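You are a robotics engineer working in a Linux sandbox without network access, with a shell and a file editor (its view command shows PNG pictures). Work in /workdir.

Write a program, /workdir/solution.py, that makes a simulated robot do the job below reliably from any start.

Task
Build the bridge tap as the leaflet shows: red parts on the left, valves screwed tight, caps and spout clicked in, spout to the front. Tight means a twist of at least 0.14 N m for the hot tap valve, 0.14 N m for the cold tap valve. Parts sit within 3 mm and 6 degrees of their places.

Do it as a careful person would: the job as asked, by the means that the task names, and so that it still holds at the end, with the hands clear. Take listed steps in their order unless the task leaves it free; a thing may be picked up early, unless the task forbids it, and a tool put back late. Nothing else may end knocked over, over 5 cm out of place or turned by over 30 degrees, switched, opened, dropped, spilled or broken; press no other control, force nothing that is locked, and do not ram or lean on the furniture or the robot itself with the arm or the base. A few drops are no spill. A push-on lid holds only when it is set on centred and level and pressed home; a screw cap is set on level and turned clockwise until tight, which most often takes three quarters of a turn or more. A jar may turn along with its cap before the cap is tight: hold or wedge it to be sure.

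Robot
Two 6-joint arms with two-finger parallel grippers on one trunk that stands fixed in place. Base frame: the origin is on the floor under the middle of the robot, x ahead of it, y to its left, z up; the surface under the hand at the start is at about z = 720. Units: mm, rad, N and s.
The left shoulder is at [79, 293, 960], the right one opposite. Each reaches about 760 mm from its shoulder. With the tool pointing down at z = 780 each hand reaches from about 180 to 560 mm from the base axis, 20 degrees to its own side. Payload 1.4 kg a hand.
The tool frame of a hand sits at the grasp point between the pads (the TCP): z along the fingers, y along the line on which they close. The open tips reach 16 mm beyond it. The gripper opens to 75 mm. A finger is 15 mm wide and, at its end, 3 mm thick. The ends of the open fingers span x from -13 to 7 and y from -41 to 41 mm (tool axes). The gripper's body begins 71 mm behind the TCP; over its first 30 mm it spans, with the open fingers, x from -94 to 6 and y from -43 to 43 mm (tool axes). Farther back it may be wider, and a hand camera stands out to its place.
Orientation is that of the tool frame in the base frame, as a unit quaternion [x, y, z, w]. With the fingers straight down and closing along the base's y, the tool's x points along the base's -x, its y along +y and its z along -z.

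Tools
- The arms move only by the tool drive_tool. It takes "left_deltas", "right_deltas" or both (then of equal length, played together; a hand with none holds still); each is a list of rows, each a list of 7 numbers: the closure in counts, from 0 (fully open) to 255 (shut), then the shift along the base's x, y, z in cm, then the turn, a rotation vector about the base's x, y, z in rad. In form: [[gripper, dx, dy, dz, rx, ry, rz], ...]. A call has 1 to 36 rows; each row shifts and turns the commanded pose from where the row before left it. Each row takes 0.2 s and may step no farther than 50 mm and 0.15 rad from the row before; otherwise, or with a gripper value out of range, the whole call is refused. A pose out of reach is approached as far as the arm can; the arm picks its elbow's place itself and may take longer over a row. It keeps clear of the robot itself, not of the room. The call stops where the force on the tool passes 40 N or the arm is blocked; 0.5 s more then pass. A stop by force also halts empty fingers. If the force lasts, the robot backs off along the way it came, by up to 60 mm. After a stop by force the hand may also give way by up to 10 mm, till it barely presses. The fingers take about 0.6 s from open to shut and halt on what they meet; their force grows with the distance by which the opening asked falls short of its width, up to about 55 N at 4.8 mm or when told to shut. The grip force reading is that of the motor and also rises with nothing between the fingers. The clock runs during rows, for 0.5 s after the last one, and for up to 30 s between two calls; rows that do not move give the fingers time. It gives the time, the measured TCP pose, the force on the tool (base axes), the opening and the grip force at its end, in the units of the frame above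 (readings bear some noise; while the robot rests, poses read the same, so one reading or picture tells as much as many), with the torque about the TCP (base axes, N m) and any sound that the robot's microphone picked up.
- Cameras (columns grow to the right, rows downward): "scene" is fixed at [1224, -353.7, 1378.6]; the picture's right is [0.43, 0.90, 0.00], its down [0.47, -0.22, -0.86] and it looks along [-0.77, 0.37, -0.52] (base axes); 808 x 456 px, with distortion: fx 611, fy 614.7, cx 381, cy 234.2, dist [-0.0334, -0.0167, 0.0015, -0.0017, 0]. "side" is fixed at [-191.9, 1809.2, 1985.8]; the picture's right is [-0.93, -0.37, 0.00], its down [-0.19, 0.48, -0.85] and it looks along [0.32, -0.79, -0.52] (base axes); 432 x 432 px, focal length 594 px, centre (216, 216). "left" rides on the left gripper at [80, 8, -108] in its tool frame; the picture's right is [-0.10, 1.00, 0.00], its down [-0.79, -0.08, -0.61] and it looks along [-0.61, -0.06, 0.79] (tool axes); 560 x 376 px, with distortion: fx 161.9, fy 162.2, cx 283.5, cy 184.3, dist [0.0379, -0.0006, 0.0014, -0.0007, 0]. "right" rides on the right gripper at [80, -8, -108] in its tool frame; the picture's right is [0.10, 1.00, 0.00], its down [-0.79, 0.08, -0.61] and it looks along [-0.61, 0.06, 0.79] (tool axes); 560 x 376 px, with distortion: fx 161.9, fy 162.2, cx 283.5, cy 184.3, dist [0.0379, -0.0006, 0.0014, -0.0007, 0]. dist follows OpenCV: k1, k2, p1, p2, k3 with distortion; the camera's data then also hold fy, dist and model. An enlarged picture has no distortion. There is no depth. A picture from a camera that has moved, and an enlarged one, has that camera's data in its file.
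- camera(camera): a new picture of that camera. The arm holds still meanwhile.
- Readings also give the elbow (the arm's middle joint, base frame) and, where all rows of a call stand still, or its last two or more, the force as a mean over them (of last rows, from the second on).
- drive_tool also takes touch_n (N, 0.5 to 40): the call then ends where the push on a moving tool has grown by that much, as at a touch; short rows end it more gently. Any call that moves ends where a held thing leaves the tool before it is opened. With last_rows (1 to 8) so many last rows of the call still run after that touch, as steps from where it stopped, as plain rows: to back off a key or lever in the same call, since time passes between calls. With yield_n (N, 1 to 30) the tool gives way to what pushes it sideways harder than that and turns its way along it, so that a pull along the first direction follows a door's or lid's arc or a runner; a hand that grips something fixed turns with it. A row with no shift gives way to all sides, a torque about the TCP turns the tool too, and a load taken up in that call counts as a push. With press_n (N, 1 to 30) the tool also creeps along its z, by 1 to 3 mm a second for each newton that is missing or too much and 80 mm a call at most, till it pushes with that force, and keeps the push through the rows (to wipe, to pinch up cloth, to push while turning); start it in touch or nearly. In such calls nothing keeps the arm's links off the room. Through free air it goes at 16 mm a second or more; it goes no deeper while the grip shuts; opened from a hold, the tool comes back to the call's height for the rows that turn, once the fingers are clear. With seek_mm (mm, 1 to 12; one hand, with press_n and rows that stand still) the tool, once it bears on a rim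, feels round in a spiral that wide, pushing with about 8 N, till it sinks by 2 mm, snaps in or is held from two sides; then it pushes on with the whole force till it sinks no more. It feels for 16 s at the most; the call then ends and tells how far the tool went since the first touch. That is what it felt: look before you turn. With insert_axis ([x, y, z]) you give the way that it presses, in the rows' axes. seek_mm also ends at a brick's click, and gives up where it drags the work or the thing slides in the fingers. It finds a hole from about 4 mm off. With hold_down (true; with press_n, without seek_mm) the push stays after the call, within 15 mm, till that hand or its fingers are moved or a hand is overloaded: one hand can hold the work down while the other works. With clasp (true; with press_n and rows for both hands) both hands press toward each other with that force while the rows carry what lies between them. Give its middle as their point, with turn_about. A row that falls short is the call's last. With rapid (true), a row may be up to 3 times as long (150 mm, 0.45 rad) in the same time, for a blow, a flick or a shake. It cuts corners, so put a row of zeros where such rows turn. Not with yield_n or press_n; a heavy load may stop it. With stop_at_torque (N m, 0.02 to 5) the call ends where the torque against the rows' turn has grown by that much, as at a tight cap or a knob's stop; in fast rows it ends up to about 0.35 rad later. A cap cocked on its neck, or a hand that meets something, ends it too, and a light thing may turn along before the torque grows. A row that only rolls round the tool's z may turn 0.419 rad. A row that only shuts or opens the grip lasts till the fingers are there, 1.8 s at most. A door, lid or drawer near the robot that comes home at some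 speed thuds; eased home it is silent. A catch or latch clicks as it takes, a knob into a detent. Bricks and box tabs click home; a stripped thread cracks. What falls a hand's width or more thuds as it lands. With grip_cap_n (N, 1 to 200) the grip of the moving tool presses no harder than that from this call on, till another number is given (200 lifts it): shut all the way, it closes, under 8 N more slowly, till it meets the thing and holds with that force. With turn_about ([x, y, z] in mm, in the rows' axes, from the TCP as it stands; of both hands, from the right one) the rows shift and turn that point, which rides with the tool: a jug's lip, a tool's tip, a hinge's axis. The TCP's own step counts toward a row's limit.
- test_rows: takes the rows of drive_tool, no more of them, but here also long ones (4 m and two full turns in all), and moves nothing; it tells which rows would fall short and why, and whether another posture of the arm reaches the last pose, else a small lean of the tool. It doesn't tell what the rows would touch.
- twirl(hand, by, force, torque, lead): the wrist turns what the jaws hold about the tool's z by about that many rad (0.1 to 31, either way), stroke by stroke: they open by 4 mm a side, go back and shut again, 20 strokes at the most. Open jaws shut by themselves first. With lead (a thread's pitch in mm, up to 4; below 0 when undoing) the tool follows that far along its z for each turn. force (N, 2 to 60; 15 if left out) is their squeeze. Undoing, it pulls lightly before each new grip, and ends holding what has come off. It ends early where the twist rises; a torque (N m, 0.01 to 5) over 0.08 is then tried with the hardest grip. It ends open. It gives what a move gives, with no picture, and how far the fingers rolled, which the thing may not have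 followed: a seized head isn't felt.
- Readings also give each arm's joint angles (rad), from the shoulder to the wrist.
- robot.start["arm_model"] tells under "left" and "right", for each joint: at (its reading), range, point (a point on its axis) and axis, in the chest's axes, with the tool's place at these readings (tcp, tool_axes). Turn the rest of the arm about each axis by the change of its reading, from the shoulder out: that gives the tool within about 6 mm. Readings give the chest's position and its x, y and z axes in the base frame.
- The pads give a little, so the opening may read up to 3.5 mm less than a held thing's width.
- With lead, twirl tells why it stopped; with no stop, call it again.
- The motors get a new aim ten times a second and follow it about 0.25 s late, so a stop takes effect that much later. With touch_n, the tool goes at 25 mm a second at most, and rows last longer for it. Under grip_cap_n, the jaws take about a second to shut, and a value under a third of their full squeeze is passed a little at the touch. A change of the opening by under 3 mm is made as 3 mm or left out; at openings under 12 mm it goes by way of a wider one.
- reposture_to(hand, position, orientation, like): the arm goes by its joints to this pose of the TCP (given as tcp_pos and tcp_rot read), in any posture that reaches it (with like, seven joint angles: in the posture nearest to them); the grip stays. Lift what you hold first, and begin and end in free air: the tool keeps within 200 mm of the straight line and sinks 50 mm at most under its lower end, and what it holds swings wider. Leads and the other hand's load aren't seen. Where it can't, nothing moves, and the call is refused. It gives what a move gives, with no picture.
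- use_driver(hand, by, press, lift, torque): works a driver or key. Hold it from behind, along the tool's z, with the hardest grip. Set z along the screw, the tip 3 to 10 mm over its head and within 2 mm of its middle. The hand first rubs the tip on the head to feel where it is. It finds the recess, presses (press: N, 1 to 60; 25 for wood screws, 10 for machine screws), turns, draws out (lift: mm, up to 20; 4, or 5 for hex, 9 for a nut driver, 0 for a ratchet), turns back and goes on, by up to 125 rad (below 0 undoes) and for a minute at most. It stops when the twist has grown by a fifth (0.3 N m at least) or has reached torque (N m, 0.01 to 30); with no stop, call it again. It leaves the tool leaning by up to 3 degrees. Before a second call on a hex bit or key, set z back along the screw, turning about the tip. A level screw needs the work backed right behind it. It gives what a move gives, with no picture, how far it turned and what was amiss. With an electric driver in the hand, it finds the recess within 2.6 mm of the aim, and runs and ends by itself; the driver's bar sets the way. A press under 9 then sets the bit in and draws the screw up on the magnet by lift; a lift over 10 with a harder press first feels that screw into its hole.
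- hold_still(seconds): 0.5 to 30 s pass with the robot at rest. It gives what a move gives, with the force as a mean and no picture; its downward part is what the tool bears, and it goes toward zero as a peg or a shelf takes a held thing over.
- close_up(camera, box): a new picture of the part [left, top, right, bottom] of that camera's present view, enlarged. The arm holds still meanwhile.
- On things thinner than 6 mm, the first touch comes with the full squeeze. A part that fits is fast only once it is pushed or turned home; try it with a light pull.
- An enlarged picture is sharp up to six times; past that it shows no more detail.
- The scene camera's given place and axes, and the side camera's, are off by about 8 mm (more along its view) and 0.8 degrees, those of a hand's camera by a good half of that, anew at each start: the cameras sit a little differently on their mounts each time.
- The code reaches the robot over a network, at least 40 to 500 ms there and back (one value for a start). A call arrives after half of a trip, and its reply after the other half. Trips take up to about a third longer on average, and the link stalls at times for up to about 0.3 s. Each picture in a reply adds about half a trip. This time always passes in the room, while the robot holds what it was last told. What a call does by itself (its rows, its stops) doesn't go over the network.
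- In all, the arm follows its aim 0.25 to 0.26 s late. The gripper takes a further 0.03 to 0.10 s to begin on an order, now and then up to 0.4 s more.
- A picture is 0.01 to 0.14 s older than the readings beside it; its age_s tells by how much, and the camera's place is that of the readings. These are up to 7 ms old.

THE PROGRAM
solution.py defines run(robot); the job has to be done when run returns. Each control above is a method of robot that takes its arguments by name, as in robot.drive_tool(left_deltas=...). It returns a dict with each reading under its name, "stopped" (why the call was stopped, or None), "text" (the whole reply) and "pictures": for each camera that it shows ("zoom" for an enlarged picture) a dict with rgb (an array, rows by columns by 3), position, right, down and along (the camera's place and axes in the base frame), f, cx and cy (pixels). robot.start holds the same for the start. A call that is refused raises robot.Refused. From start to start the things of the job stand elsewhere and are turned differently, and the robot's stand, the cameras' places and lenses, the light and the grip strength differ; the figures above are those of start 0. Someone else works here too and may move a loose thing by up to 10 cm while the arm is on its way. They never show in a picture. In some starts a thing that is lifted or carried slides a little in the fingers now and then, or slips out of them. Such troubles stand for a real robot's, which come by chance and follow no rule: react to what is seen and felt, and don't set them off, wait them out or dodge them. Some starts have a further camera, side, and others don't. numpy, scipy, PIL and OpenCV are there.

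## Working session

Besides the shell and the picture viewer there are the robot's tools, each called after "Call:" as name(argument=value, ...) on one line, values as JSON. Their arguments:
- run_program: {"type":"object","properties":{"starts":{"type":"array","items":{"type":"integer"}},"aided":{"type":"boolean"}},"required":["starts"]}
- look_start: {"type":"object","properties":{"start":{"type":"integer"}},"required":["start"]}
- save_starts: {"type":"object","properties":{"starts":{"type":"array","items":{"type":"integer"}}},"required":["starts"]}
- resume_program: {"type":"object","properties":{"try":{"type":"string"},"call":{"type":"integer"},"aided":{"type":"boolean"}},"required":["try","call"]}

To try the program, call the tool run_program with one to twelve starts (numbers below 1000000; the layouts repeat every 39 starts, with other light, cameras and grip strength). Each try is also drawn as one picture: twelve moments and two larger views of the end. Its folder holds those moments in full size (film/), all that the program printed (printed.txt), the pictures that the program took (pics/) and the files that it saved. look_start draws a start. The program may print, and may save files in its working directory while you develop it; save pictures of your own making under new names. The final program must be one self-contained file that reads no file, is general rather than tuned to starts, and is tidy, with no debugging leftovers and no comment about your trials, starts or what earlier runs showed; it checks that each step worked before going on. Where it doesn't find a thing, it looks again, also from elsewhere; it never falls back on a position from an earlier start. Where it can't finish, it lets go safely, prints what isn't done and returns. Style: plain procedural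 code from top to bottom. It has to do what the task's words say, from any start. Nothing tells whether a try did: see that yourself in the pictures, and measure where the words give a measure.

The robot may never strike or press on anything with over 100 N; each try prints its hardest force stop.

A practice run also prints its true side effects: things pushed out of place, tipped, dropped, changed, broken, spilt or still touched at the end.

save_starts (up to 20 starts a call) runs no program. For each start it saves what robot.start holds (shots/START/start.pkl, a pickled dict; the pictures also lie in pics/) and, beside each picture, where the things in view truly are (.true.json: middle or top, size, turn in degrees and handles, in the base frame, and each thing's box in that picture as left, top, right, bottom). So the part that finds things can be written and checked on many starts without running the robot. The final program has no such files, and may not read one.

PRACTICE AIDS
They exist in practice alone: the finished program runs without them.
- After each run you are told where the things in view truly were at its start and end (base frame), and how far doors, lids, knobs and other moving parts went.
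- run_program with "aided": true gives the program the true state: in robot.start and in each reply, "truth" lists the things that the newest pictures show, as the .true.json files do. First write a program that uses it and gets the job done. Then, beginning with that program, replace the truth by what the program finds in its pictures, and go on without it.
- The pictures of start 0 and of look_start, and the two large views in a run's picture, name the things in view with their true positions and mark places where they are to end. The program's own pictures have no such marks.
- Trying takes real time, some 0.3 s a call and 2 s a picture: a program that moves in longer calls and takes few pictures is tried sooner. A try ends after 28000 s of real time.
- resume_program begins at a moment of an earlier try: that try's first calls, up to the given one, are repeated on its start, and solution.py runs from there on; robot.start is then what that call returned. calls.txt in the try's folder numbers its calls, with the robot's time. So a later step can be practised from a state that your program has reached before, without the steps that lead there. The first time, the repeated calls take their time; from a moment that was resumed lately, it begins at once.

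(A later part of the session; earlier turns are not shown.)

```bash
cd /workdir/dev; cat p_hold.py
```

```text
from p_plan import *

# ---------------------------------------------------------------- picking up and letting go

def is_level(T):
    return abs(T[2, 2]) > .9988


def levelled(T, middle):
    return turned(T, swing(T[:3, 2], Z * T[2, 2]), apply(T, middle))


def tints(view):
    """Maps of how yellow, red, blue and green a picture is."""
    if 'tints' not in view:
        r, g, b = cv2.split(np.log(cv2.GaussianBlur(view['rgb'], (0, 0), 1) + 12))
        view['tints'] = cv2.merge([(g - b) - .6 * (r - g), (r - g) - .6 * (g - b), b - r, g - r])
    return view['tints']


def colours(view, kind, T, screens):
    """For each point of a part that shows: how yellow it is, and whether it is red (1) or blue (-1)."""
    world, eye = apply(T, kind['paint']), view['T'][:3, 3]
    nearer = world + (eye - world) / np.linalg.norm(eye - world, axis=1)[:, None] * 1.5
    shown = in_view(view, world, 2) & ~hidden(moved(kind['solids'], T) + screens, nearer, eye)
    tint = sample(tints(view), project(view, world[None])[0])[0, shown]
    return tint[:, 0], 1. * (tint[:, 1] > .55) - (tint[:, 2] > .4)


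def wrong_colour(view, part, T, screens):
    """Whether what is taken for a valve or a cap has the colour of the other one."""
    paint = colours(view, part['kind'], T, screens)[1]
    log('paint', part['name'], paint.sum(), len(paint))  # dev
    return part['sort'] in ('valve', 'cap') and -part['side'] * paint.sum() > .04 * len(paint) + 2


def sight_part(arm, part, radius):
    """Looks at a loose part from where the hand is, and corrects its pose. Tells whether it is there."""
    kind, T = part['kind'], part['T']
    view = look(arm, apply(T, kind['skin']), radius + 2)
    tilt = .008 if is_level(T) and kind['order'] != 1 else .08
    twists = [T[:3, 2] * a * (3 if kind['order'] == 6 else 1) for a in (-.12, .12)] if kind['order'] > 1 else []
    screens = view['hand'] + hand_solids(partner(arm)) + things(part)
    T, share = seek(kind['solids'], T, [view], [5, 5, 4, tilt, tilt, .1], kind['middle'], screens, radius, twists)
    show(view, [(kind['solids'], T)], '%s %.2f %s' % (part['name'], share, apply(T, kind['middle']) - apply(part['T'], kind['middle'])))  # dev
    moved_by = np.linalg.norm(apply(T, kind['middle']) - apply(part['T'], kind['middle']))
    found = share > (.27 if moved_by < 7 else .36) and not wrong_colour(view, part, T, screens)
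    if found:
        part['T'] = T
    return found


def holding(arm):
    """Tells whether the part is still between the fingers. If not, its place is no longer known."""
    if arm['part'] and abs(arm['gap'] - arm['width'] + 1) > 5:
        log('LOST', arm['part']['name'], arm['gap'])  # dev
        arm['part']['T'] = arm['part'] = arm['load'] = None
    return arm['part'] is not None


def grasp(arm, part, goal, width, way):
    """Comes to a part from the side of way, with the tool at about this pose, and grips it. Tells whether it has it."""
    hold, others = inv(part['T']) @ goal, surroundings(part)
    leeway = WIDE if room_at(goal, opening(width + 2), others) > 0 else NARROW
    least = min(room_at(goal, opening(width, leeway), others), 0) - 4.5
    arm['grip'], arm['width'] = counts(opening(width, leeway)), width
    if not travel(arm, shifted(goal, RISE * way)):
        part['failures'].append(goal)
        part['evidence'] = 0
        return False
    for radius in (28, 8):
        before = part['T']
        if not sight_part(arm, part, radius):
            part['T'] = None
            return False
        if not part['kind']['order'] in (1, 4):
            part['T'] = nearest_like(part['kind'], part['T'], before)
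        goal = part['T'] @ hold
        if radius > 8:
            if room_at(goal, opening(width, leeway), others) < least:
                log('NO ROOM', room_at(goal, opening(width, leeway), others), least)  # dev
                return False
            glide(arm, shifted(goal, 24 * way))
            steer(arm, shifted(goal, 24 * way), (leeway / 7, 4, .03, .045), tries=4)
    if glide(arm, shifted(goal, way), 6, learn=False):
        steer(arm, goal, (1.4, 1.4, .03, .045), tries=5)
    held = inv(tool(arm)) @ part['T']
    if np.linalg.norm(apply(tool(arm), PAD) - apply(goal, PAD)) < 5:
        set_gap(arm, 0)
    log('gripped', part['name'], arm['gap'], width)  # dev
    if abs(arm['gap'] - width + 1) > 4:
        part['failures'].append(goal)
        set_gap(arm, opening(width, leeway))
        glide(arm, shifted(tool(arm), RISE * way), 8, learn=False)
        return False
    arm['part'], arm['held'] = part, shifted(held, -Y * apply(held, apply(hold, PAD))[1])
    arm['load'] = part['kind']['weight'], apply(held, part['kind']['centre'])
    return True


def pick(arm, part, goal, width):
    if grasp(arm, part, goal, width, way_off(goal)):
        part['lay'] = [] if part['T'][2, 2] > .9 else [part['T']]
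        glide(arm, shifted(tool(arm), RISE * Z), 8, learn=False)
    return holding(arm)


def sight_held(arm, view, screens, free=True):
    """Corrects the pose of the part in the hand; if it hangs free, it may have slid far."""
    kind, held = arm['part']['kind'], arm['held']
    back = inv(view['tool'])
    own, screens = dict(view, T=back @ view['T']), moved(view['hand'] + screens, back)
    pivot = apply(inv(held), PAD)
    starts = [turned(held, Y * a, PAD) for a in ((0, -.06, .06) if free and kind['order'] == 1 else (0,))]
    held, share, _ = max((fit(kind['solids'], T, [own], [1.5, .5, 1.5, .015, .03, .015], pivot, screens, 12, held)
                          for T in starts), key=lambda f: f[1])
    if free and share < .5:
        other, better = seek(kind['solids'], held, [own], [3, 1, 3, .03, .15, .03], pivot, screens, 12,
                             [Y * a for a in (-.45, -.3, -.15, .15, .3, .45)])
        if better > share + .06 + np.linalg.norm((other - held)[:3, 3]) / 500:
            held, share = other, better
    arm['held'] = held
    arm['share'] = share  # dev


def sight_roll(arm):
    """Corrects how far the held spout, which hangs upright, has rolled round its tube."""
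    kind, T = arm['part']['kind'], carried(arm)
    view = look(arm, apply(T, kind['skin']))
    pivot, screens = apply(inv(arm['held']), PAD), view['hand'] + things()
    fits = [fit(kind['solids'], T @ spin(a), [view], [1, 1, 1.5, .01, .01, .2], pivot, screens, 12)
            for a in np.radians([0, -6, 6, -12, 12, -18, 18, -25, 25])]
    rolls = np.array([heading((inv(T) @ f[0])[:3, 0]) for f in fits])
    best = np.argmax([f[1] for f in fits] - .2 * np.abs(rolls))
    show(view, [(kind['solids'], fits[best][0])], 'roll %.2f by %.1f yaw %.1f next %.2f' % (fits[best][1], np.degrees(rolls[best]), np.degrees(heading((inv(WORLD['deck']) @ fits[best][0])[:3, 0])), max([0] + [f[1] for f, r in zip(fits, rolls) if abs(r - rolls[best]) > .04])))  # dev
    arm['held'] = arm['held'] @ spin(rolls[best])


def check_hold(arm):
    """Looks at how the part sits in the fingers. Tells whether the hand still has it."""
    if holding(arm):
        view = look(arm, apply(carried(arm), arm['part']['kind']['skin']))
        sight_held(arm, view, things())
        show(view, [(arm['part']['kind']['solids'], carried(arm))], 'hold %.2f %s' % (arm['share'], arm['held'][:3, 3].round(1)))  # dev
    return holding(arm)


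def let_go(arm, way):
    """Opens the fingers and draws the hand back."""
    leeway = WIDE if room_at(tool(arm), opening(arm['width']), things()) > 0 else NARROW
    arm['part']['T'] = carried(arm)
    arm['part'] = arm['load'] = None
    send(arm, [at_rest(arm, arm['q'])])
    set_gap(arm, opening(arm['width'], leeway))
    glide(arm, shifted(tool(arm), RISE * way), 8, learn=False)


def foot(arm):
    """The point, in the tool's frame, that bears on the work: the held part's lower end, or else the finger tips'."""
    if arm['part']:
        return apply(arm['held'], arm['part']['kind']['tip'])
    return np.array([-6 * np.sign(tool(arm)[2, 0]), 0, 16])


def sink(arm, depth):
    """Lets the shoulder alone take the hand down, so that friction keeps the other joints where they are."""
    shoulder = np.eye(6)[1] * depth / -rates(arm, foot(arm))[2, 1]
    shares = np.r_[np.linspace(0, 1, max(4, int(depth / 2.5)))[1:], 1]
    send(arm, [command(arm, arm['q'] + shoulder * t, np.array([0, 1, 0, .3, 0, 0])) for t in shares])


def put_down(arm, part, stand, goal):
    """Sets the held part down at the pose stand, unless something is in the way there. goal is about where the tool
    ends."""
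    if travel(arm, shifted(goal, RISE * Z)) and check_hold(arm):
        goal = nearest_like(part['kind'], stand, carried(arm)) @ inv(arm['held'])
        glide(arm, shifted(goal, 10 * Z), 8)
        steer(arm, shifted(goal, 8 * Z), (5, 4, .03, .08), tries=3)
        sink(arm, min((tool(arm) - goal)[2, 3], 14) + 6)
        log('put down, over by', (tool(arm) - goal)[2, 3])  # dev
    if holding(arm) and (tool(arm) - goal)[2, 3] > 9 and len(WORLD['blocked']) < 6:
        WORLD['blocked'] += moved([lathe([(0, -20, 0), (35, -20, 0), (35, 10, 0), (0, 10, 0)], seen=False)],
                                  pose(apply(stand, part['kind']['middle'])))
        glide(arm, shifted(tool(arm), RISE * Z), 8, learn=False)
    elif holding(arm):
        let_go(arm, way_off(tool(arm)))
        if not sight_part(arm, part, 20):
            part['T'] = None


# ---------------------------------------------------------------- putting in place

SQUARE = ('handle', 'spout')  # the parts that go on at any angle, but must stand square
CLICKING = ('cap', 'spout')
THREAD = 5.5  # how high over its seat a valve rests on its thread


def seat_of(part):
    return (part['base']['T'] if part['base'] else WORLD['deck']) @ part['seat']


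def nearest_like(kind, seat, T):
    """Of the poses that come to the same as the seat, the one nearest to T."""
    own = inv(seat) @ T
    angle = heading((rot(swing(own[:3, 2], Z)) @ own[:3, :3])[:, 0])
    return seat @ spin(angle - wrap(angle, 2 * np.pi / kind['order']) if kind['order'] in (1, 4) else angle)


def work_under(part):
    """The seated parts that show where a part's seat is, and their solids in the seat's frame."""
    under = [p for p in WORLD['parts'] if p['seated'] and p is not part and (p is part['base'] or p['base'] is part['base'])]
    solids = [s for p in under for s in placed(p)] + ([] if part['base'] else moved(DECK, WORLD['deck']))
    return under, moved(solids, inv(seat_of(part)))


def find_work(view, part, seat, screens, doubt):
    """The pose of a part's seat in a picture, sought near the given one and, failing that, farther off."""
    under, work = work_under(part)
    screens = screens + things(part, *under)[len(DECK) - 1:]
    T, share = seek(work, seat, [view], [doubt] * 3 + [.004] * 3, np.zeros(3), screens, 2 * doubt)
    if share < .42:
        other, better = seek(work, seat, [view], [5, 5, 5, .004, .004, .02], np.zeros(3), screens, 30)
        if better > share + .08:
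            T, share = other, better
    view['share'] = share  # dev
    return T


def height_seen(arm, seat, T, play):
    """How high a part at pose T stands over its seat. A picture tells distance badly, so the part is moved along the
    line of sight toward the seat's axis: the more, the less play (mm) it has round that axis."""
    off, sight = (T - seat)[:3, 3], unit(T[:3, 3] - apply(tool(arm), arm['lens'][:3, 3]))
    return off[2] - sight[2] * (off[:2] @ sight[:2]) / (sight[:2] @ sight[:2] + (play / 2.5) ** 2)


def sight_seat(arm, part, seat, doubt, free=True):
    """Looks at the held part and the work under it. Corrects the part's pose in the hand (but not that of the entered
    spout, whose lower end no longer shows); gives the seat's."""
    kind = part['kind']
    near = kind['skin'][kind['skin'][:, 2] < 72]
    view = look(arm, np.r_[apply(carried(arm), near), apply(shifted(seat, -12 * Z), near)], 6)
    if free or part['sort'] != 'spout':
        sight_held(arm, view, moved(work_under(part)[1], seat), free)
    T = find_work(view, part, seat, view['hand'] + moved(kind['solids'], carried(arm)), doubt)
    show(view, [(work_under(part)[1], T), (kind['solids'], carried(arm))], 'seat %.2f %s held %.2f %s at %s' % (view['share'], (T - seat)[:3, 3].round(1), arm['share'], arm['held'][:3, 3].round(1), (inv(T) @ carried(arm))[:3, 3].round(1)))  # dev
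    if free and part['sort'] == 'spout':
        sight_roll(arm)
    return T


def sight_seated(arm, part, up_to=72, drops=(0,)):
    """Looks at a part that was left on its seat, up to a height on it; it may have sunk by any of the drops. Gives its
    height over the seat, the seat's pose and the share of its outline found."""
    kind, seat = part['kind'], seat_of(part)
    near = kind['skin'][kind['skin'][:, 2] < up_to]
    view = look(arm, np.r_[apply(part['T'], near), apply(shifted(seat, -32 * Z), near)], 8)
    S = find_work(view, part, seat, view['hand'] + placed(part), 3)
    prior = shifted(part['T'], (S - seat)[:3, 3])
    screens = view['hand'] + moved(work_under(part)[1], S)
    play, turns = (.15, [0, -20, 20]) if kind['order'] == 6 else (.6, [0, -8, 8, -16, 16] if part['sort'] in SQUARE else [0])
    starts = [prior @ pose(-drop * Z) @ spin(a) for a in np.radians(turns) for drop in drops]
    tilt = .05 if part['sort'] == 'bush' else .004
    T, share, _ = max((fit(kind['solids'], T, [view], [play, play, 2, tilt, tilt, .2], None, screens, 10) for T in starts),
                      key=lambda f: f[1])
    show(view, [(work_under(part)[1], S), (kind['solids'], T)], 'seated %.2f %.2f off %s h %.1f yaw %.1f' % (view['share'], share, (S - seat)[:3, 3].round(1), height_seen(arm, S, T, .5), np.degrees(heading((inv(S) @ T)[:3, 0]))))  # dev
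    height = height_seen(arm, S, T, .5)
    part['T'] = seat_of(part) @ pose(max(height, 0) * Z) @ spin(heading((inv(S) @ T)[:3, 0]))
    return height, S, share


def face_seat(part, side):
    """Brings the hand of that side to where it overlooks a part's seat. Gives its arm if it got there."""
    hand, seat = 'left' if side > 0 else 'right', seat_of(part)
    goal = overlook(ARMS[hand], apply(seat, part['kind']['skin'][::5]), seat[:3, 3] + [0, 80 * side, 130])
    if goal is not None:
        arm = take_turn(hand)
        arm['grip'] = 0
        return arm if travel(arm, goal) else None


def height_over(arm, seat):
    return (inv(seat) @ carried(arm))[2, 3]


def line_up(arm, part, seat, beyond):
    """Brings the held part just over where it enters, or by beyond (mm) farther from the camera, guided by pictures.
    Gives the seat as last seen, or None."""
    kind = part['kind']
    turn = .006 if part['name'] == 'body' else .03 if kind['order'] in (1, 4) else .2
    hover = 6 + .6 * kind['weight']
    for attempt in range(18):
        if not holding(arm):
            break
        seat = sight_seat(arm, part, seat, 1.5 if attempt else 4)
        now = carried(arm)
        sight = unit((seat[:3, 3] - apply(tool(arm), arm['lens'][:3, 3])) * [1, 1, 0])
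        entry = shifted(nearest_like(kind, seat, now), kind['entry'] * seat[:3, 2] + beyond * sight)
        tip = foot(arm)
        way = rates(arm, tip)[:3, 1]
        way = way / -way[2]
        off = apply(now, kind['tip']) - apply(entry, kind['tip'])
        aside, askew = np.linalg.norm(off + way * off[2]), np.abs(rotvec(entry[:3, :3] @ now[:3, :3].T))
        log('line up', attempt, 'off', (off + way * off[2])[:2], off[2], 'tilt', rotvec(entry[:3, :3] @ now[:3, :3].T) * 57.3)  # dev
        slack = 1 + .07 * attempt
        if aside < .4 * kind['catch'] * slack and off[2] < hover + 5 and (askew < slack * np.array([.03, .03, 1.5 * turn])).all():
            return seat
        goal = shifted(entry, -hover * way) @ inv(arm['held'])
        home = shifted(entry, -kind['entry'] * Z) @ inv(arm['held'])
        if not np.isfinite(joints(arm, goal)).all() or room(home[None], np.array([arm['gap']]), things())[1] < -5:
            break
        if off[2] < 0 and aside > kind['catch']:
            glide(arm, shifted(tool(arm), (10 - off[2]) * Z), 6, learn=False)
        elif off[2] > hover + 7:
            steer(arm, shifted(goal, (off[2] - hover) * Z), (2, 5, .03, 2 * turn), tip, tries=2)
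            glide(arm, goal, 6)
        steer(arm, goal, (kind['catch'] * .35, 3.5, .024, turn), tip, way, 3)


def press(arm, depth, force, circle=0):
    """Pushes straight down by up to depth (mm) with about this force (N), and eases off. With circle (mm) the wrist
    meanwhile goes round in a widening spiral."""
    tip = foot(arm)
    J = rates(arm, tip)
    down = np.linalg.solve(J, np.r_[-depth * Z, 0, 0, 0])
    push, side = -force * np.r_[Z, np.cross(tool(arm)[:3, :3] @ tip, Z)], np.array([0, 1, 1, 1, 0, 0.])
    ramp = np.linspace(0, 1, 3 + int(force / 8))[1:]
    aims = [command(arm, arm['q'] + down * share, side, share * push) for share in np.r_[ramp, 1, 1]]
    for t in np.linspace(0, 1, 16) if circle else ():
        way = np.array([np.cos(4 * np.pi * t), np.sin(4 * np.pi * t)])
        wrist, shake = np.zeros(6), side.copy()
        wrist[3:5] = np.linalg.solve(J[:2, 3:5], way)
        shake[3:5] = np.clip(2 * wrist[3:5] * np.linalg.norm(J[:2, 3:5], axis=0), -1, 1)
        aims.append(command(arm, arm['q'] + down + wrist * circle * (.4 + .6 * t), shake, push))
    aims += [command(arm, arm['q'] + down, 0, share * push) for share in np.r_[ramp[-2::-1], 0, 0]]
    log('press', depth, force, circle)  # dev
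    send(arm, aims)


def off_axis(arm, seat):
    return np.linalg.norm((inv(seat) @ carried(arm))[:2, 3])


def snapped(part):
    return part['sort'] in CLICKING and WORLD['clicked']


def enter(arm, part, seat):
    """Lowers the lined-up part into its seat's mouth. Gives the seat as last seen, or None if it did not go in."""
    inside = part['kind']['entry'] - 3.3
    sink(arm, height_over(arm, seat) - inside + 3.7)
    for force, circle in ((3, 1), (5, 2), (0, 0)):
        if not holding(arm):
            break
        seat = sight_seat(arm, part, seat, 2.5, False)
        if off_axis(arm, seat) > 9 and not snapped(part):
            break
        if height_seen(arm, seat, carried(arm), 1.5) < inside or snapped(part):
            return seat
        if force:
            press(arm, 3, force, circle)


def aim_spout(arm, watcher, seat):
    """Turns the entered spout to the front, as the other hand's camera shows it. Once clicked in, it turns no more."""
    part = arm['part']
    for attempt in range(4):
        view = look(watcher, apply(seat_of(part), part['kind']['skin']))
        T, share = seek(part['kind']['solids'], seat_of(part), [view], [3, 3, 3, .03, .03, .1], np.zeros(3),
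                        view['hand'] + hand_solids(arm) + things(), 10, [Z * a for a in (-.07, .07)])
        twist = heading((inv(seat_of(part)) @ T)[:3, 0])
        show(view, [(part['kind']['solids'], T)], 'aim %.2f yaw %.1f tilt %s off %s' % (share, np.degrees(twist), np.degrees(rotvec((inv(seat_of(part)) @ T)[:3, :3])[:2]).round(1), (T - seat_of(part))[:3, 3].round(1)))  # dev
        if share < .35 or abs(twist) < .01 or snapped(part):
            break
        swing_round(arm, seat[:3, 3], -twist, .01)


def push_home(arm, part, seat):
    """Takes the entered part down its seat, with no more force than it needs. Gives the height at which it can be let
    go, or None."""
    sort = part['sort']
    rest = THREAD if sort == 'valve' else 0
    if height_over(arm, seat) > rest + 7 and sort != 'bush' and not snapped(part):
        glide(arm, shifted(nearest_like(part['kind'], seat, carried(arm)), (rest + 2) * Z) @ inv(arm['held']), 3.5, False)
    if not snapped(part):
        sink(arm, min(height_over(arm, seat) - rest, 6) + 4)
    forces = (10, 16, 22) if sort == 'bush' else (10, 16, 22, 28, 34, 40, 46, 46) if sort in CLICKING else (3, 5, 8, 12, 18)
    watcher = face_seat(part, -np.sign(arm['hub'][1])) if sort == 'spout' else None
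    for attempt, force in enumerate(forces + (0,)):
        if not holding(arm):
            break
        seat = sight_seat(arm, part, seat, 3, False)
        height = height_seen(arm, seat, carried(arm), .6) - rest
        if snapped(part) or sort not in CLICKING and -6 < height < (2 if sort == 'valve' or attempt > 2 else 1):
            return rest
        if height < -6:
            break
        if not force and height < (1.5 if sort in CLICKING else 22 if sort == 'bush' else 5):
            return rest + max(height, 0)
        if force and watcher:
            aim_spout(arm, watcher, seat)
        if force:
            press(arm, np.clip(height, 0, 8) + 1, force, 1.2 * (height > 3.5 and force < 20))


def insert(arm, part, goal):
    """Carries the held part over its seat and puts it in. goal is about where the tool ends. Gives the height at which
    it can be let go, or None if it is not in."""
    kind = part['kind']
    if not travel(arm, shifted(goal, (kind['clear'] + 18) * Z)):
        part['failures'].append(goal)
        return None
    WORLD['clicked'] = False
    for beyond in np.array([0, 0, 1, -1, 2, -2]) * min(kind['catch'], 2):
        seat = line_up(arm, part, seat_of(part), beyond)
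        mark('lined ' + part['name'])  # dev
        if seat is None:
            break
        seat = enter(arm, part, seat)
        height = None if seat is None else push_home(arm, part, seat)
        park(partner(arm))
        if height is not None:
            return height
        if holding(arm):
            glide(arm, shifted(tool(arm), (kind['entry'] + 10 - height_over(arm, seat_of(part))) * Z), 5, learn=False)
    if holding(arm):
        glide(arm, shifted(tool(arm), (kind['clear'] + 18 - height_over(arm, seat_of(part))) * Z), 6, learn=False)
        part['failures'].append(goal)


def tamp(arm, part, seat, force):
    """Presses the bush, which stands in its seat, farther in with the finger tips on its rim."""
    T, tip, height = tool(arm), foot(arm), (part['T'] - seat_of(part))[2, 3]
    goal = shifted(T, seat[:3, 3] + (height + part['kind']['skin'][:, 2].max() + 6) * Z - apply(T, tip))
    arm['grip'] = counts(21)
    glide(arm, shifted(goal, 3 * Z), 6)
    steer(arm, goal, (1.3, 2, .04, .2), tip, tries=5)
    sink(arm, 9)
    press(arm, min(height, 12) + 1, force)
    glide(arm, shifted(tool(arm), 25 * Z), 6, learn=False)
```

```bash
cd /workdir/dev; cat p_main.py p_stage.py p_work.py
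```

```text
from p_start import *

# ---------------------------------------------------------------- the job

def way_out(part, T):
    """The way in which a hand at pose T leaves a seated part."""
    return unit(.3 * Z - T[:3, 2]) if part['sort'] == 'spout' else Z


def leave_seated(arm, part, height):
    """Lets go of a part that is in its seat at about this height, and looks whether it is home."""
    rest = THREAD * (part['sort'] == 'valve')
    let_go(arm, way_out(part, tool(arm)))
    part['T'] = nearest_like(part['kind'], seat_of(part), part['T']) @ pose(height * Z)
    height, seat, share = sight_seated(arm, part)
    for force in (24, 30, 36, 42, 48, 48) if part['sort'] == 'bush' else ():
        if height > (1.2 if force < 40 else 2):
            tamp(arm, part, seat, force)
            height, seat, share = sight_seated(arm, part, drops=np.arange(0, height + 2, 2.5))
    part['seated'] = snapped(part) or share > .25 and -4 < height - rest < 2.6
    if part['seated'] and not rest:
        part['T'] = nearest_like(part['kind'], seat_of(part), part['T'])
    if part['seated'] and part['sort'] == 'body' and red_ends(arm, seat)[0] < -4:
        part.update(T=seat_of(part) @ spin(np.pi), seated=False)


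def look_again(part):
    """Looks from a distance whether a part that was left or lost over its seat has come to rest in it."""
    entry, known = part['kind']['entry'], part['T']
    part['T'] = seat_of(part) @ pose(entry * Z)
    arm = face_seat(part, part['side'] or 1)
    height, _, share = sight_seated(arm, part, drops=np.arange(0, entry + 2, 2.5)) if arm else (0, None, 0)
    if share < .38:
        part['T'] = known
    elif part['sort'] not in CLICKING and -4 < height - THREAD * (part['sort'] == 'valve') < 2:
        part['seated'] = True
        if part['sort'] != 'valve':
            part['T'] = nearest_like(part['kind'], seat_of(part), part['T'])


def install(part):
    """Brings a part to its seat, by as many stages and tries as it takes. Tells whether it is there."""
    last = WORLD['deck'][1, 3]
    for attempt in range(12):
        mark(part['name'])  # dev
        if not is_sure(part) and not survey([part], last) and not survey([part], last, True) and part['T'] is None:
            break
        plan, last = plan_move(part), middle_of(part)[1]
        if plan is None:
            part['failures'] = []
            for other in loose_parts():
                other['T'] = None
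            survey(loose_parts(), last)
            continue
        arm = take_turn(plan['arm']['hand'])
        hold = inv(part['T']) @ plan['grip']
        if pick(arm, part, plan['grip'], plan['width']) and (not plan['meeting'] or hand_over(arm, hold, *plan['meeting'])):
            arm, last = partner(arm) if plan['meeting'] else arm, plan['goal'][1, 3]
            if plan['stand']:
                part['moves'] += 1
                put_down(arm, part, plan['stand']['T'], plan['goal'])
            else:
                height = insert(arm, part, plan['goal'])
                if height is not None:
                    leave_seated(arm, part, height)
        set_aside(arm)
        if not part['seated'] and part['sort'] in LIES and np.linalg.norm((tool(arm) - seat_of(part))[:2, 3]) < 45:
            look_again(part)
        if part['seated']:
            break
    return part['seated']


def twist_of(part):
    return wrap(heading((inv(seat_of(part)) @ part['T'])[:3, 0]), 2 * np.pi / part['kind']['order'])


def lean_tap(body, tilt):
    """Notes that the body, with all that it bears, leans back by this angle on the rims of its feet."""
    seat = seat_of(body)
    change = turned(seat, tilt * seat[:3, 1], apply(seat, 16 * np.sign(tilt) * X)) @ inv(body['T'])
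    for part in WORLD['parts']:
        if part is body or part['base']:
            part['T'] = change @ part['T']


def sight_lean(arm, body):
    """Looks whether the tap stands upright: the spout's weight can keep it leaning on its studs."""
    lean_tap(body, 0)
    borne = [part for part in WORLD['parts'] if part is body or part['base']]
    solids = moved([s for part in borne for s in placed(part)], inv(body['T']))
    view = look(arm, np.concatenate([apply(part['T'], part['kind']['skin'][::9]) for part in borne]))
    T, share = max((seek(solids, body['T'] @ pose(R=rot(Y * tilt)), [view], [3, 3, 3, .004, .03, .004], np.zeros(3), view['hand'])
                    for tilt in (0, -.045, -.09, .07)), key=lambda f: f[1])
    tilt = rotvec((inv(body['T']) @ T)[:3, :3])[1]
    show(view, [(solids, T)], 'lean %.2f %.1f %s' % (share, np.degrees(tilt), (T - body['T'])[:3, 3].round(1)))  # dev
    lean_tap(body, tilt * (abs(tilt) > .04))
    return abs(tilt) <= .04


def set_square(part):
    """Takes hold of a seated part and stands the tap upright by it. A handle it also turns back square to the deck."""
    T, twist, body = part['T'], twist_of(part) * (part['sort'] == 'handle'), part['base']
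    scores, poses = rate_seat(part, surroundings(part))
    h, k = np.unravel_index(scores.argmax(), scores.shape)
    if np.isfinite(scores[h, k]):
        arm, goal = take_turn(list(ARMS)[h]), turned(poses[h, k], T[:3, 2] * twist, T[:3, 3])
        if grasp(arm, part, goal, part['kind']['widths'][k], way_out(part, goal)):
            arm['load'] = None
            glide(arm, seat_of(body) @ inv(body['T']) @ tool(arm), 2, learn=False)
            swing_round(arm, apply(carried(arm), np.zeros(3)), -twist, .02, stop_at_torque=.3)
            let_go(arm, way_out(part, tool(arm)))
            part['T'] = T @ spin(-twist)
            lean_tap(body, 0)
            return
    part['T'] = T


def square_up(parts):
    """Looks at the finished tap from a distance, and sets right what is not square to the deck."""
    spout = parts[-1]
    for attempt in range(6):
        for part in [part for part in parts[::-1] if not part['square']]:
            arm = face_seat(part, part['side'] or (-1) ** attempt)
            if arm is None:
                continue
            if not sight_lean(arm, part['base']):
                spout['square'] = False
                set_square(spout)
            elif sight_seated(arm, part, 300)[2] > .25:
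                part['square'] = abs(twist_of(part)) < (.1 if part is spout else .055 + .008 * attempt)
                if not part['square'] and part is not spout and attempt < 5:
                    set_square(part)


def assemble():
    """Fits the parts in the leaflet's order, as far as it gets."""
    for part in WORLD['parts']:
        for attempt in range(4):
            if not part['seated'] and not install(part):
                return
            part['tight'] = part['tight'] or screw(part)
        if not part['tight']:
            return
    mark('end')  # dev
    square_up(WORLD['parts'])


def build():
    for arm in ARMS.values():
        park(arm)
        sight_fingers(arm)
    if find_deck() and all(learn_arm(take_turn(hand)) for hand in ARMS):
        mark('calibrated')  # dev
        survey(WORLD['parts'], WORLD['deck'][1, 3] - 1)
        assemble()
    else:
        print('The deck was not found.')


def run(robot):
    set_up_arms(robot)
    set_up_cameras(robot)
    WORLD.update(deck=pose([600, 0, 720 - TABLE]), parts=list_parts(), blocked=[])
    try:
        build()
    except robot.Refused as refusal:
        print('The robot refused a call:', refusal)
        for arm in ARMS.values():
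            regain(arm)
    for arm in ARMS.values():
        set_aside(arm)
        park(arm)
    faults = ['the %s is not %s' % (part['name'], state) for part in WORLD['parts']
              for state in [state for state in ('seated', 'tight', 'square') if not part[state]][:1]]
    print('Not done: ' + ', '.join(faults) + '.' if faults else 'The tap is built.')
from p_find import *

# ---------------------------------------------------------------- planning a part's way to its seat

STANDS = dict(body=[0 * Y, np.pi / 2 * Y, -np.pi / 2 * Y], spout=[np.pi / 2 * X, -np.pi / 2 * X])


def rate_seat(part, solids):
    """Rates the holds for putting a part in. The hand must be over its axis, and the camera must see its lower end
    and the seat's mouth."""
    kind = part['kind']
    ends = np.array([apply(inv(hold), kind['tip'] - 16 * Z) for hold in kind['holds']])
    sees = [pixels(arm, arm['lens'], ends)[:, 1] > 4 for arm in ARMS.values()]
    centred = np.linalg.norm(apply(kind['holds'], PAD)[:, :2], axis=1) < 1
    scores, poses = rate_holds(part, seat_of(part), kind['clear'] + 18, solids, np.array(sees) & centred)
    mouth = apply(seat_of(part), kind['tip'] + kind['entry'] * Z)
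    for arm, score, T in zip(ARMS.values(), scores, poses):
        score -= blindness(arm, shifted(T, (kind['entry'] + 6) * Z), mouth, solids)
    return 1.5 * scores, poses


def find_stands(part):
    """Free places where a part could be set down, in each of its turns, with the holds rated by reach alone."""
    kind, D = part['kind'], WORLD['deck']
    plan = plan_grid([400, D[1, 3]], [300, 520], 5)
    others = FRAME + deck_block() + things(part) + WORLD['blocked']
    free = np.min([distance(others, plan + h * Z, 70) for h in (-8, 6, 25, 90)], axis=0)
    maps = np.dstack([free, over_board(plan).min(-1)]).astype(np.float32)
    spots = np.array([(x, y) for y in np.arange(-330, 331, 20) + D[1, 3] for x in np.arange(265, D[0, 3] - 60, 15)])
    stands = []
    for lie in STANDS.get(part['sort'], [0 * Z]):
        clear = None
        for yaw in np.arange({1: 24, 4: 6}.get(kind['order'], 1)) * np.pi / 12:
            R = rot(Z * yaw) @ rot(lie)
            points = (kind['skin'][::1 + len(kind['skin']) // 150] - kind['middle']) @ R.T
            low = ((kind['skin'] - kind['middle']) @ R[2]).min()
            room_left, inside = cv2.split(sample(maps, ((spots[:, None] + points[:, :2] - plan[0, 0, :2]) / 5)[..., ::-1]))
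            feet = inside[:, points[:, 2] < low + 6]
            floor = np.where(feet.min(1) > 6, BOARD, np.where(inside.max(1) < -12, TABLE, np.nan))
            worth = np.where(np.isfinite(floor), room_left.min(1) - np.abs(spots[:, 0] - 400) / 12, -99)
            for band in np.array_split(np.arange(len(spots)), 7 if kind['order'] == 1 else 14):
                k = band[worth[band].argmax()]
                if np.isfinite(floor[k]) and room_left[k].min() > 16:
                    T = pose(np.r_[spots[k], D[2, 3] + floor[k] - low] - R @ kind['middle'], R)
                    if clear is None:
                        ground = [box(-900, 900, -900, 900, 0, D[2, 3] + floor[k])] + moved(kind['solids'], T)
                        clear = np.minimum(*room(T @ kind['holds'], opening(kind['widths']) + 3, ground)) > 0
                    scores = rate_holds(part, T, RISE, [], clear)[0] - max(0, 40 - room_left[k].min()) / 10
                    stands.append(dict(T=T, scores=scores, poses=None))
    return stands


def plan_ahead(part, start, home, stands, solids, direct=True):
    """The best hand and hold to go on with, given the scores of coming by each. Gives its score, the hand's and the
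    hold's number, and the stand on which to set the part down next (None: straight to the seat)."""
    toll = 6 + 3 * part['moves'] + 20 * (part['sort'] == 'valve')
    while stands:
        scores, value = np.array([stand['scores'] for stand in stands]), home
        for _ in range(3):
            staged = scores + (scores + value).max((1, 2))[:, None, None] - toll
            value = np.maximum(home, staged.max(0))
        total = start + (value if direct else staged.max(0))
        h, k = np.unravel_index(total.argmax(), total.shape)
        if direct and home[h, k] >= value[h, k] or not np.isfinite(total[h, k]):
            return total[h, k], h, k, None
        stand = stands[staged[:, h, k].argmax()]
        if stand['poses'] is not None:
            return total[h, k], h, k, stand
        exact, stand['poses'] = rate_holds(part, stand['T'], RISE, solids, np.isfinite(stand['scores']))
        stand['scores'] = np.minimum(exact, stand['scores'])
    h, k = np.unravel_index((start + home).argmax(), home.shape)
    return (start + home)[h, k], h, k, None


def rate_meeting(part, giver, hold, width):
    """For a part that one hand holds so, rates each hold by which the other could take it over in the air.
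    Gives the scores, and the poses of both tools."""
    kind, taker, side = part['kind'], partner(giver), np.sign(giver['hub'][1])
    holds = (kind['turns'][None] @ kind['holds'][:, None]).reshape(-1, 4, 4)
    gaps = np.repeat(opening(kind['widths']) + 3, len(kind['turns']))
    hand = moved(make_gripper(width) + make_gripper(opening(width)), hold)
    spare = np.min([np.minimum(*room(holds @ pose(-back * Z), gaps, hand)) for back in (0, 15, RISE)], axis=0)
    usable = np.flatnonzero((spare > 3) & (np.minimum(*room(holds, gaps, kind['solids'])) > 0))
    meetings = np.array([tool_pose([x, side * y, WORLD['deck'][2, 3] + z], -side * azimuth, pitch) @ spin(roll)
                         for x, y, z, azimuth, pitch, roll in itertools.product(
                             (380, 450), (-50, 50), (210, 280), (.3, .7, 1.1, 1.5), (.5, .9, 1.3, 1.7), np.arange(-2, 3) * .75)])
    ease = np.minimum(*(comfort(joints(giver, meetings @ pose(-back * Z))) for back in (0, RISE)))
    meetings, ease = meetings[ease > -8], ease[ease > -8]
    scores = np.full((len(holds), len(meetings)), -np.inf)
    takes = (meetings @ inv(hold))[None] @ holds[usable, None]
    scores[usable] = np.minimum(*(comfort(joints(taker, takes @ pose(-back * Z))) for back in (0, RISE))) + ease
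    scores[usable] += np.minimum(spare[usable, None], 10) / 2 - 5 - 3 * (holds[usable, None, :3, 2] @ hold[:3, 2] + 1)
    scores = scores.reshape(len(kind['holds']), -1)
    turn, meeting = np.unravel_index(scores.argmax(1), (len(kind['turns']), len(meetings)))
    return scores.max(1), meetings[meeting], meetings[meeting] @ inv(hold) @ kind['turns'][turn] @ kind['holds']


def choose_twin(part, home):
    """Where two loose parts are alike, takes the one that is easier to bring to this part's seat."""
    twins = [p for p in loose_parts() if p['sort'] == part['sort'] and p['T'] is not None]
    if part['sort'] in ('flange', 'shroud', 'handle') and len(twins) == 2:
        best = max(twins, key=lambda p: max((rate_holds(p, p['T'], RISE, surroundings(p))[0] + home).max(), -50)
                   + part['side'] * p['T'][1, 3] / 150)
        for key in ('T', 'evidence'):
            best[key], part[key] = part[key], best[key]


def plan_stage(part, now, grips, home, stands, solids):
    """The best next stage, given the scores and poses of the grips on the part where it is."""
    kind, arms = part['kind'], list(ARMS.values())
    score, h, k, stand = plan_ahead(part, now, home, stands, solids)
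    plan = dict(score=score, arm=arms[h], grip=grips[h, k], width=kind['widths'][k], meeting=None, last=(h, k), stand=stand)
    if score < -25 and kind['order'] != 1:
        for h, k in zip(*np.unravel_index(np.argsort(-now, axis=None)[:8], now.shape)):
            if np.isfinite(now[h, k]):
                start = np.full(now.shape, -np.inf)
                start[1 - h], gives, takes = rate_meeting(part, arms[h], inv(part['T']) @ grips[h, k], kind['widths'][k])
                score, _, then, stand = plan_ahead(part, start + now[h, k] - 6, home, stands, solids)
                if score > plan['score']:
                    plan = dict(score=score, arm=arms[h], grip=grips[h, k], width=kind['widths'][k], last=(1 - h, then),
                                meeting=(gives[then], takes[then], kind['widths'][then]), stand=stand)
    return plan


def plan_move(part):
    """How to take a part one stage on, if it can be: the hand that picks it and how, a meeting of the hands if the
    other is to take it over, and the stand on which to set it down if it cannot go straight to its seat. Where there
    is too little room round the part, it asks for less and less."""
    choose_twin(part, rate_seat(part, surroundings(part))[0])
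    solids, fixed = surroundings(part), surroundings(*[p for p in loose_parts() if p['sort'] in LIES], part)
    home, goals = rate_seat(part, solids)
    stands = []
    for others, give in ((solids, 0), (solids, 2), (solids[1:], 2), (solids[1:], 4), (fixed[1:], 0)):
        now, grips = rate_holds(part, part['T'], RISE, others, give=give)
        if np.isfinite(now).any():
            if not stands and (now + home).max() < -8 - 3 * part['moves']:
                stands = find_stands(part)
            plan = plan_stage(part, now, grips, home, stands, solids)
            log('PLAN', part['name'], plan['score'], plan['arm']['hand'], 'meeting' * bool(plan['meeting']), plan['stand'] and plan['stand']['T'][:3, 3], len(stands), [int(k) for k in plan['last']], now[plan['last']], home[plan['last']], len(solids) - len(others), give)  # dev
            if np.isfinite(plan['score']):
                return dict(plan, goal=(plan['stand']['poses'] if plan['stand'] else goals)[plan['last']])


def hand_over(giver, hold, give, take, width):
    """Passes the held part to the other hand in the air. Tells whether that one has it. hold, give, take: the
    giver's planned pose on the part, and the planned poses of both tools."""
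    taker, part = partner(giver), giver['part']
    for attempt in range(3 * travel(giver, give)):
        if check_hold(giver):
            part['T'] = carried(giver)
            goal = part['T'] @ hold @ inv(give) @ take
            if grasp(taker, part, goal, width, -goal[:3, 2]):
                let_go(giver, -tool(giver)[:3, 2])
                park(giver)
                return check_hold(taker)
    park(taker)
    return False


def set_aside(arm):
    """Sets what the hand holds down on the best free place that it reaches, or back as it lay."""
    while holding(arm):
        part = arm['part']
        stands, turns = [stand['T'] for stand in find_stands(part)] + part['lay'] or [part['T']], part['kind']['turns']
        part['lay'] = []
        goals = np.array([T @ turn @ inv(arm['held']) for T in stands for turn in turns])
        scores = np.minimum(*(comfort(joints(arm, shifted(goals, h * Z))) for h in (0, RISE)))
        tips, rest = room(goals, np.full(len(goals), opening(arm['width'])), surroundings(part))
        rest = np.minimum(rest, wrist_room(arm, goals, surroundings(part)))
        k = (np.maximum(scores, -99) + 3 * np.minimum(np.minimum(tips + 4, rest), 5)).argmax()
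        put_down(arm, part, stands[k // len(turns)], goals[k])
from p_hold import *

# ---------------------------------------------------------------- screwing

STEM, NUT = 33, 12.5  # how high over a valve's seat the pads take its stem, and its nut
TIGHT = .35  # N m


def round_valve(seat, height, azimuth, pitch):
    return tool_pose(seat[:3, 3] + height * Z, azimuth, pitch) @ pose(-PAD)


def plan_strokes(part):
    """The hand and the tool's lean that give the longest stroke round a valve, and the azimuths of its ends."""
    seat, solids, angles = seat_of(part), surroundings(part), np.radians(np.arange(-120, 121, 5))
    plans = []
    for (hand, arm), pitch in itertools.product(ARMS.items(), np.radians(np.arange(25, 71, 5))):
        good = np.ones(len(angles), bool)
        for height, gap in ((STEM + 6, 26.), (NUT, 42.)):
            poses = np.array([round_valve(seat, height, a, pitch) for a in angles])
            q = joints(arm, poses)
            good &= (comfort(q) > -6) & (q[:, 2] > -.52) & (room(poses, np.full(len(poses), gap), solids)[1] > 2)
        for usable, run in itertools.groupby(range(len(angles)), good.__getitem__):
            run = list(run)
            spare = max(0, len(run) - 27) // 2
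            if usable:
                plans.append((min(len(run), 27) + .2 * spare - 6 * pitch, hand, pitch, angles[run[-1] - spare], angles[run[0] + spare]))
    return max(plans)[1:] if plans else None


def azimuth_of(arm):
    return heading(tool(arm)[:3, 1]) - np.pi / 2


def swing_open(arm, seat, height, pitch, start, end):
    """Takes the open fingers round the valve's stem from one azimuth to another."""
    poses = [round_valve(seat, STEM + height, start + (end - start) * t, pitch) for t in eased(int(abs(end - start) / .12) + 2)]
    follow(arm, joints(arm, np.array(poses)))


def run_down(arm, part, pitch, first, last):
    """Turns the valve in by its stem, stroke by stroke. Tells whether it came down to its seat."""
    heights = []
    while len(heights) < 30:
        height, seat, _ = sight_seated(arm, part)
        height = np.clip(height, 0, THREAD + 2)
        heights.append(height)
        if max(heights[-2:]) < .7 or len(heights) > 4 and heights[-5] - height < .5:
            break
        steer(arm, round_valve(seat, STEM + height, first, pitch), (2.2, 3, .035, .08), tries=4)
        set_gap(arm, 0)
        if arm['gap'] < 3:
            part.update(seated=False, T=None)
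            return False
        swing_round(arm, seat[:3, 3], last - first, .085, push=np.r_[-1.5 * Z, 0, 0, 0])
        set_gap(arm, 24)
        swing_open(arm, seat, height, pitch, last, first)
    return heights[-1] < 1.5


def tighten(arm, part, pitch, first, last):
    """Turns the valve by the flats of its nut till the torque stops it and it goes no farther."""
    flats, middle, stops = np.pi / 6, (first + last) / 2 + .15, 0
    set_gap(arm, 42)
    for attempt in range(10):
        height, seat, _ = sight_seated(arm, part)
        goal = round_valve(seat, NUT + max(height, 0), middle + wrap(heading(part['T'][:3, 0]) + flats - middle, np.pi / 3), pitch)
        if np.linalg.norm((tool(arm) - goal)[:3, 3]) > 6 or abs(azimuth_of(arm) - heading(goal[:3, 2])) > .06:
            glide(arm, shifted(goal, 7 * Z))
            steer(arm, shifted(goal, 7 * Z), (2, 3, .03, .05), tries=3)
            glide(arm, goal, 4, learn=False)
        steer(arm, goal, (1.6, 1.6, .03, .04), tries=5)
        set_gap(arm, 0)
        gap, before, stopped = arm['gap'], azimuth_of(arm), False
        if gap > 24.6:
            flats += np.pi / 6
        elif gap > 20:
            swing_round(arm, seat[:3, 3], -.5, .016, stop_at_torque=TIGHT)
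            stopped = 'torque' in str(WORLD['stopped'])
        gone = before - azimuth_of(arm)
        log('tighten gap', gap, 'stopped', stopped, 'gone', np.degrees(gone))  # dev
        set_gap(arm, 42)
        stops += stopped
        if stopped and stops > 1 and gone < .06:
            return sight_seated(arm, part)[0] < 1.2
    return False


def screw(part):
    """Screws a valve that rests on its thread down and tight. Tells whether it is."""
    mark('screw ' + part['name'])  # dev
    strokes = plan_strokes(part)
    if strokes is None:
        return False
    hand, pitch, first, last = strokes
    log('strokes', hand, np.degrees([pitch, first, last]))  # dev
    arm, middle = take_turn(hand), (first + last) / 2
    arm['grip'] = counts(24)
    if not travel(arm, round_valve(seat_of(part), STEM + 50, middle, pitch)):
        return False
    height, seat, _ = sight_seated(arm, part)
    height = np.clip(height, 0, THREAD + 2)
    glide(arm, round_valve(seat, STEM + height, middle, pitch), 6)
    swing_open(arm, seat, height, pitch, middle, first)
    done = run_down(arm, part, pitch, first, last) and tighten(arm, part, pitch, first, last)
    set_gap(arm, 42)
    glide(arm, shifted(tool(arm), 65 * Z), 8, learn=False)
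    return done
```

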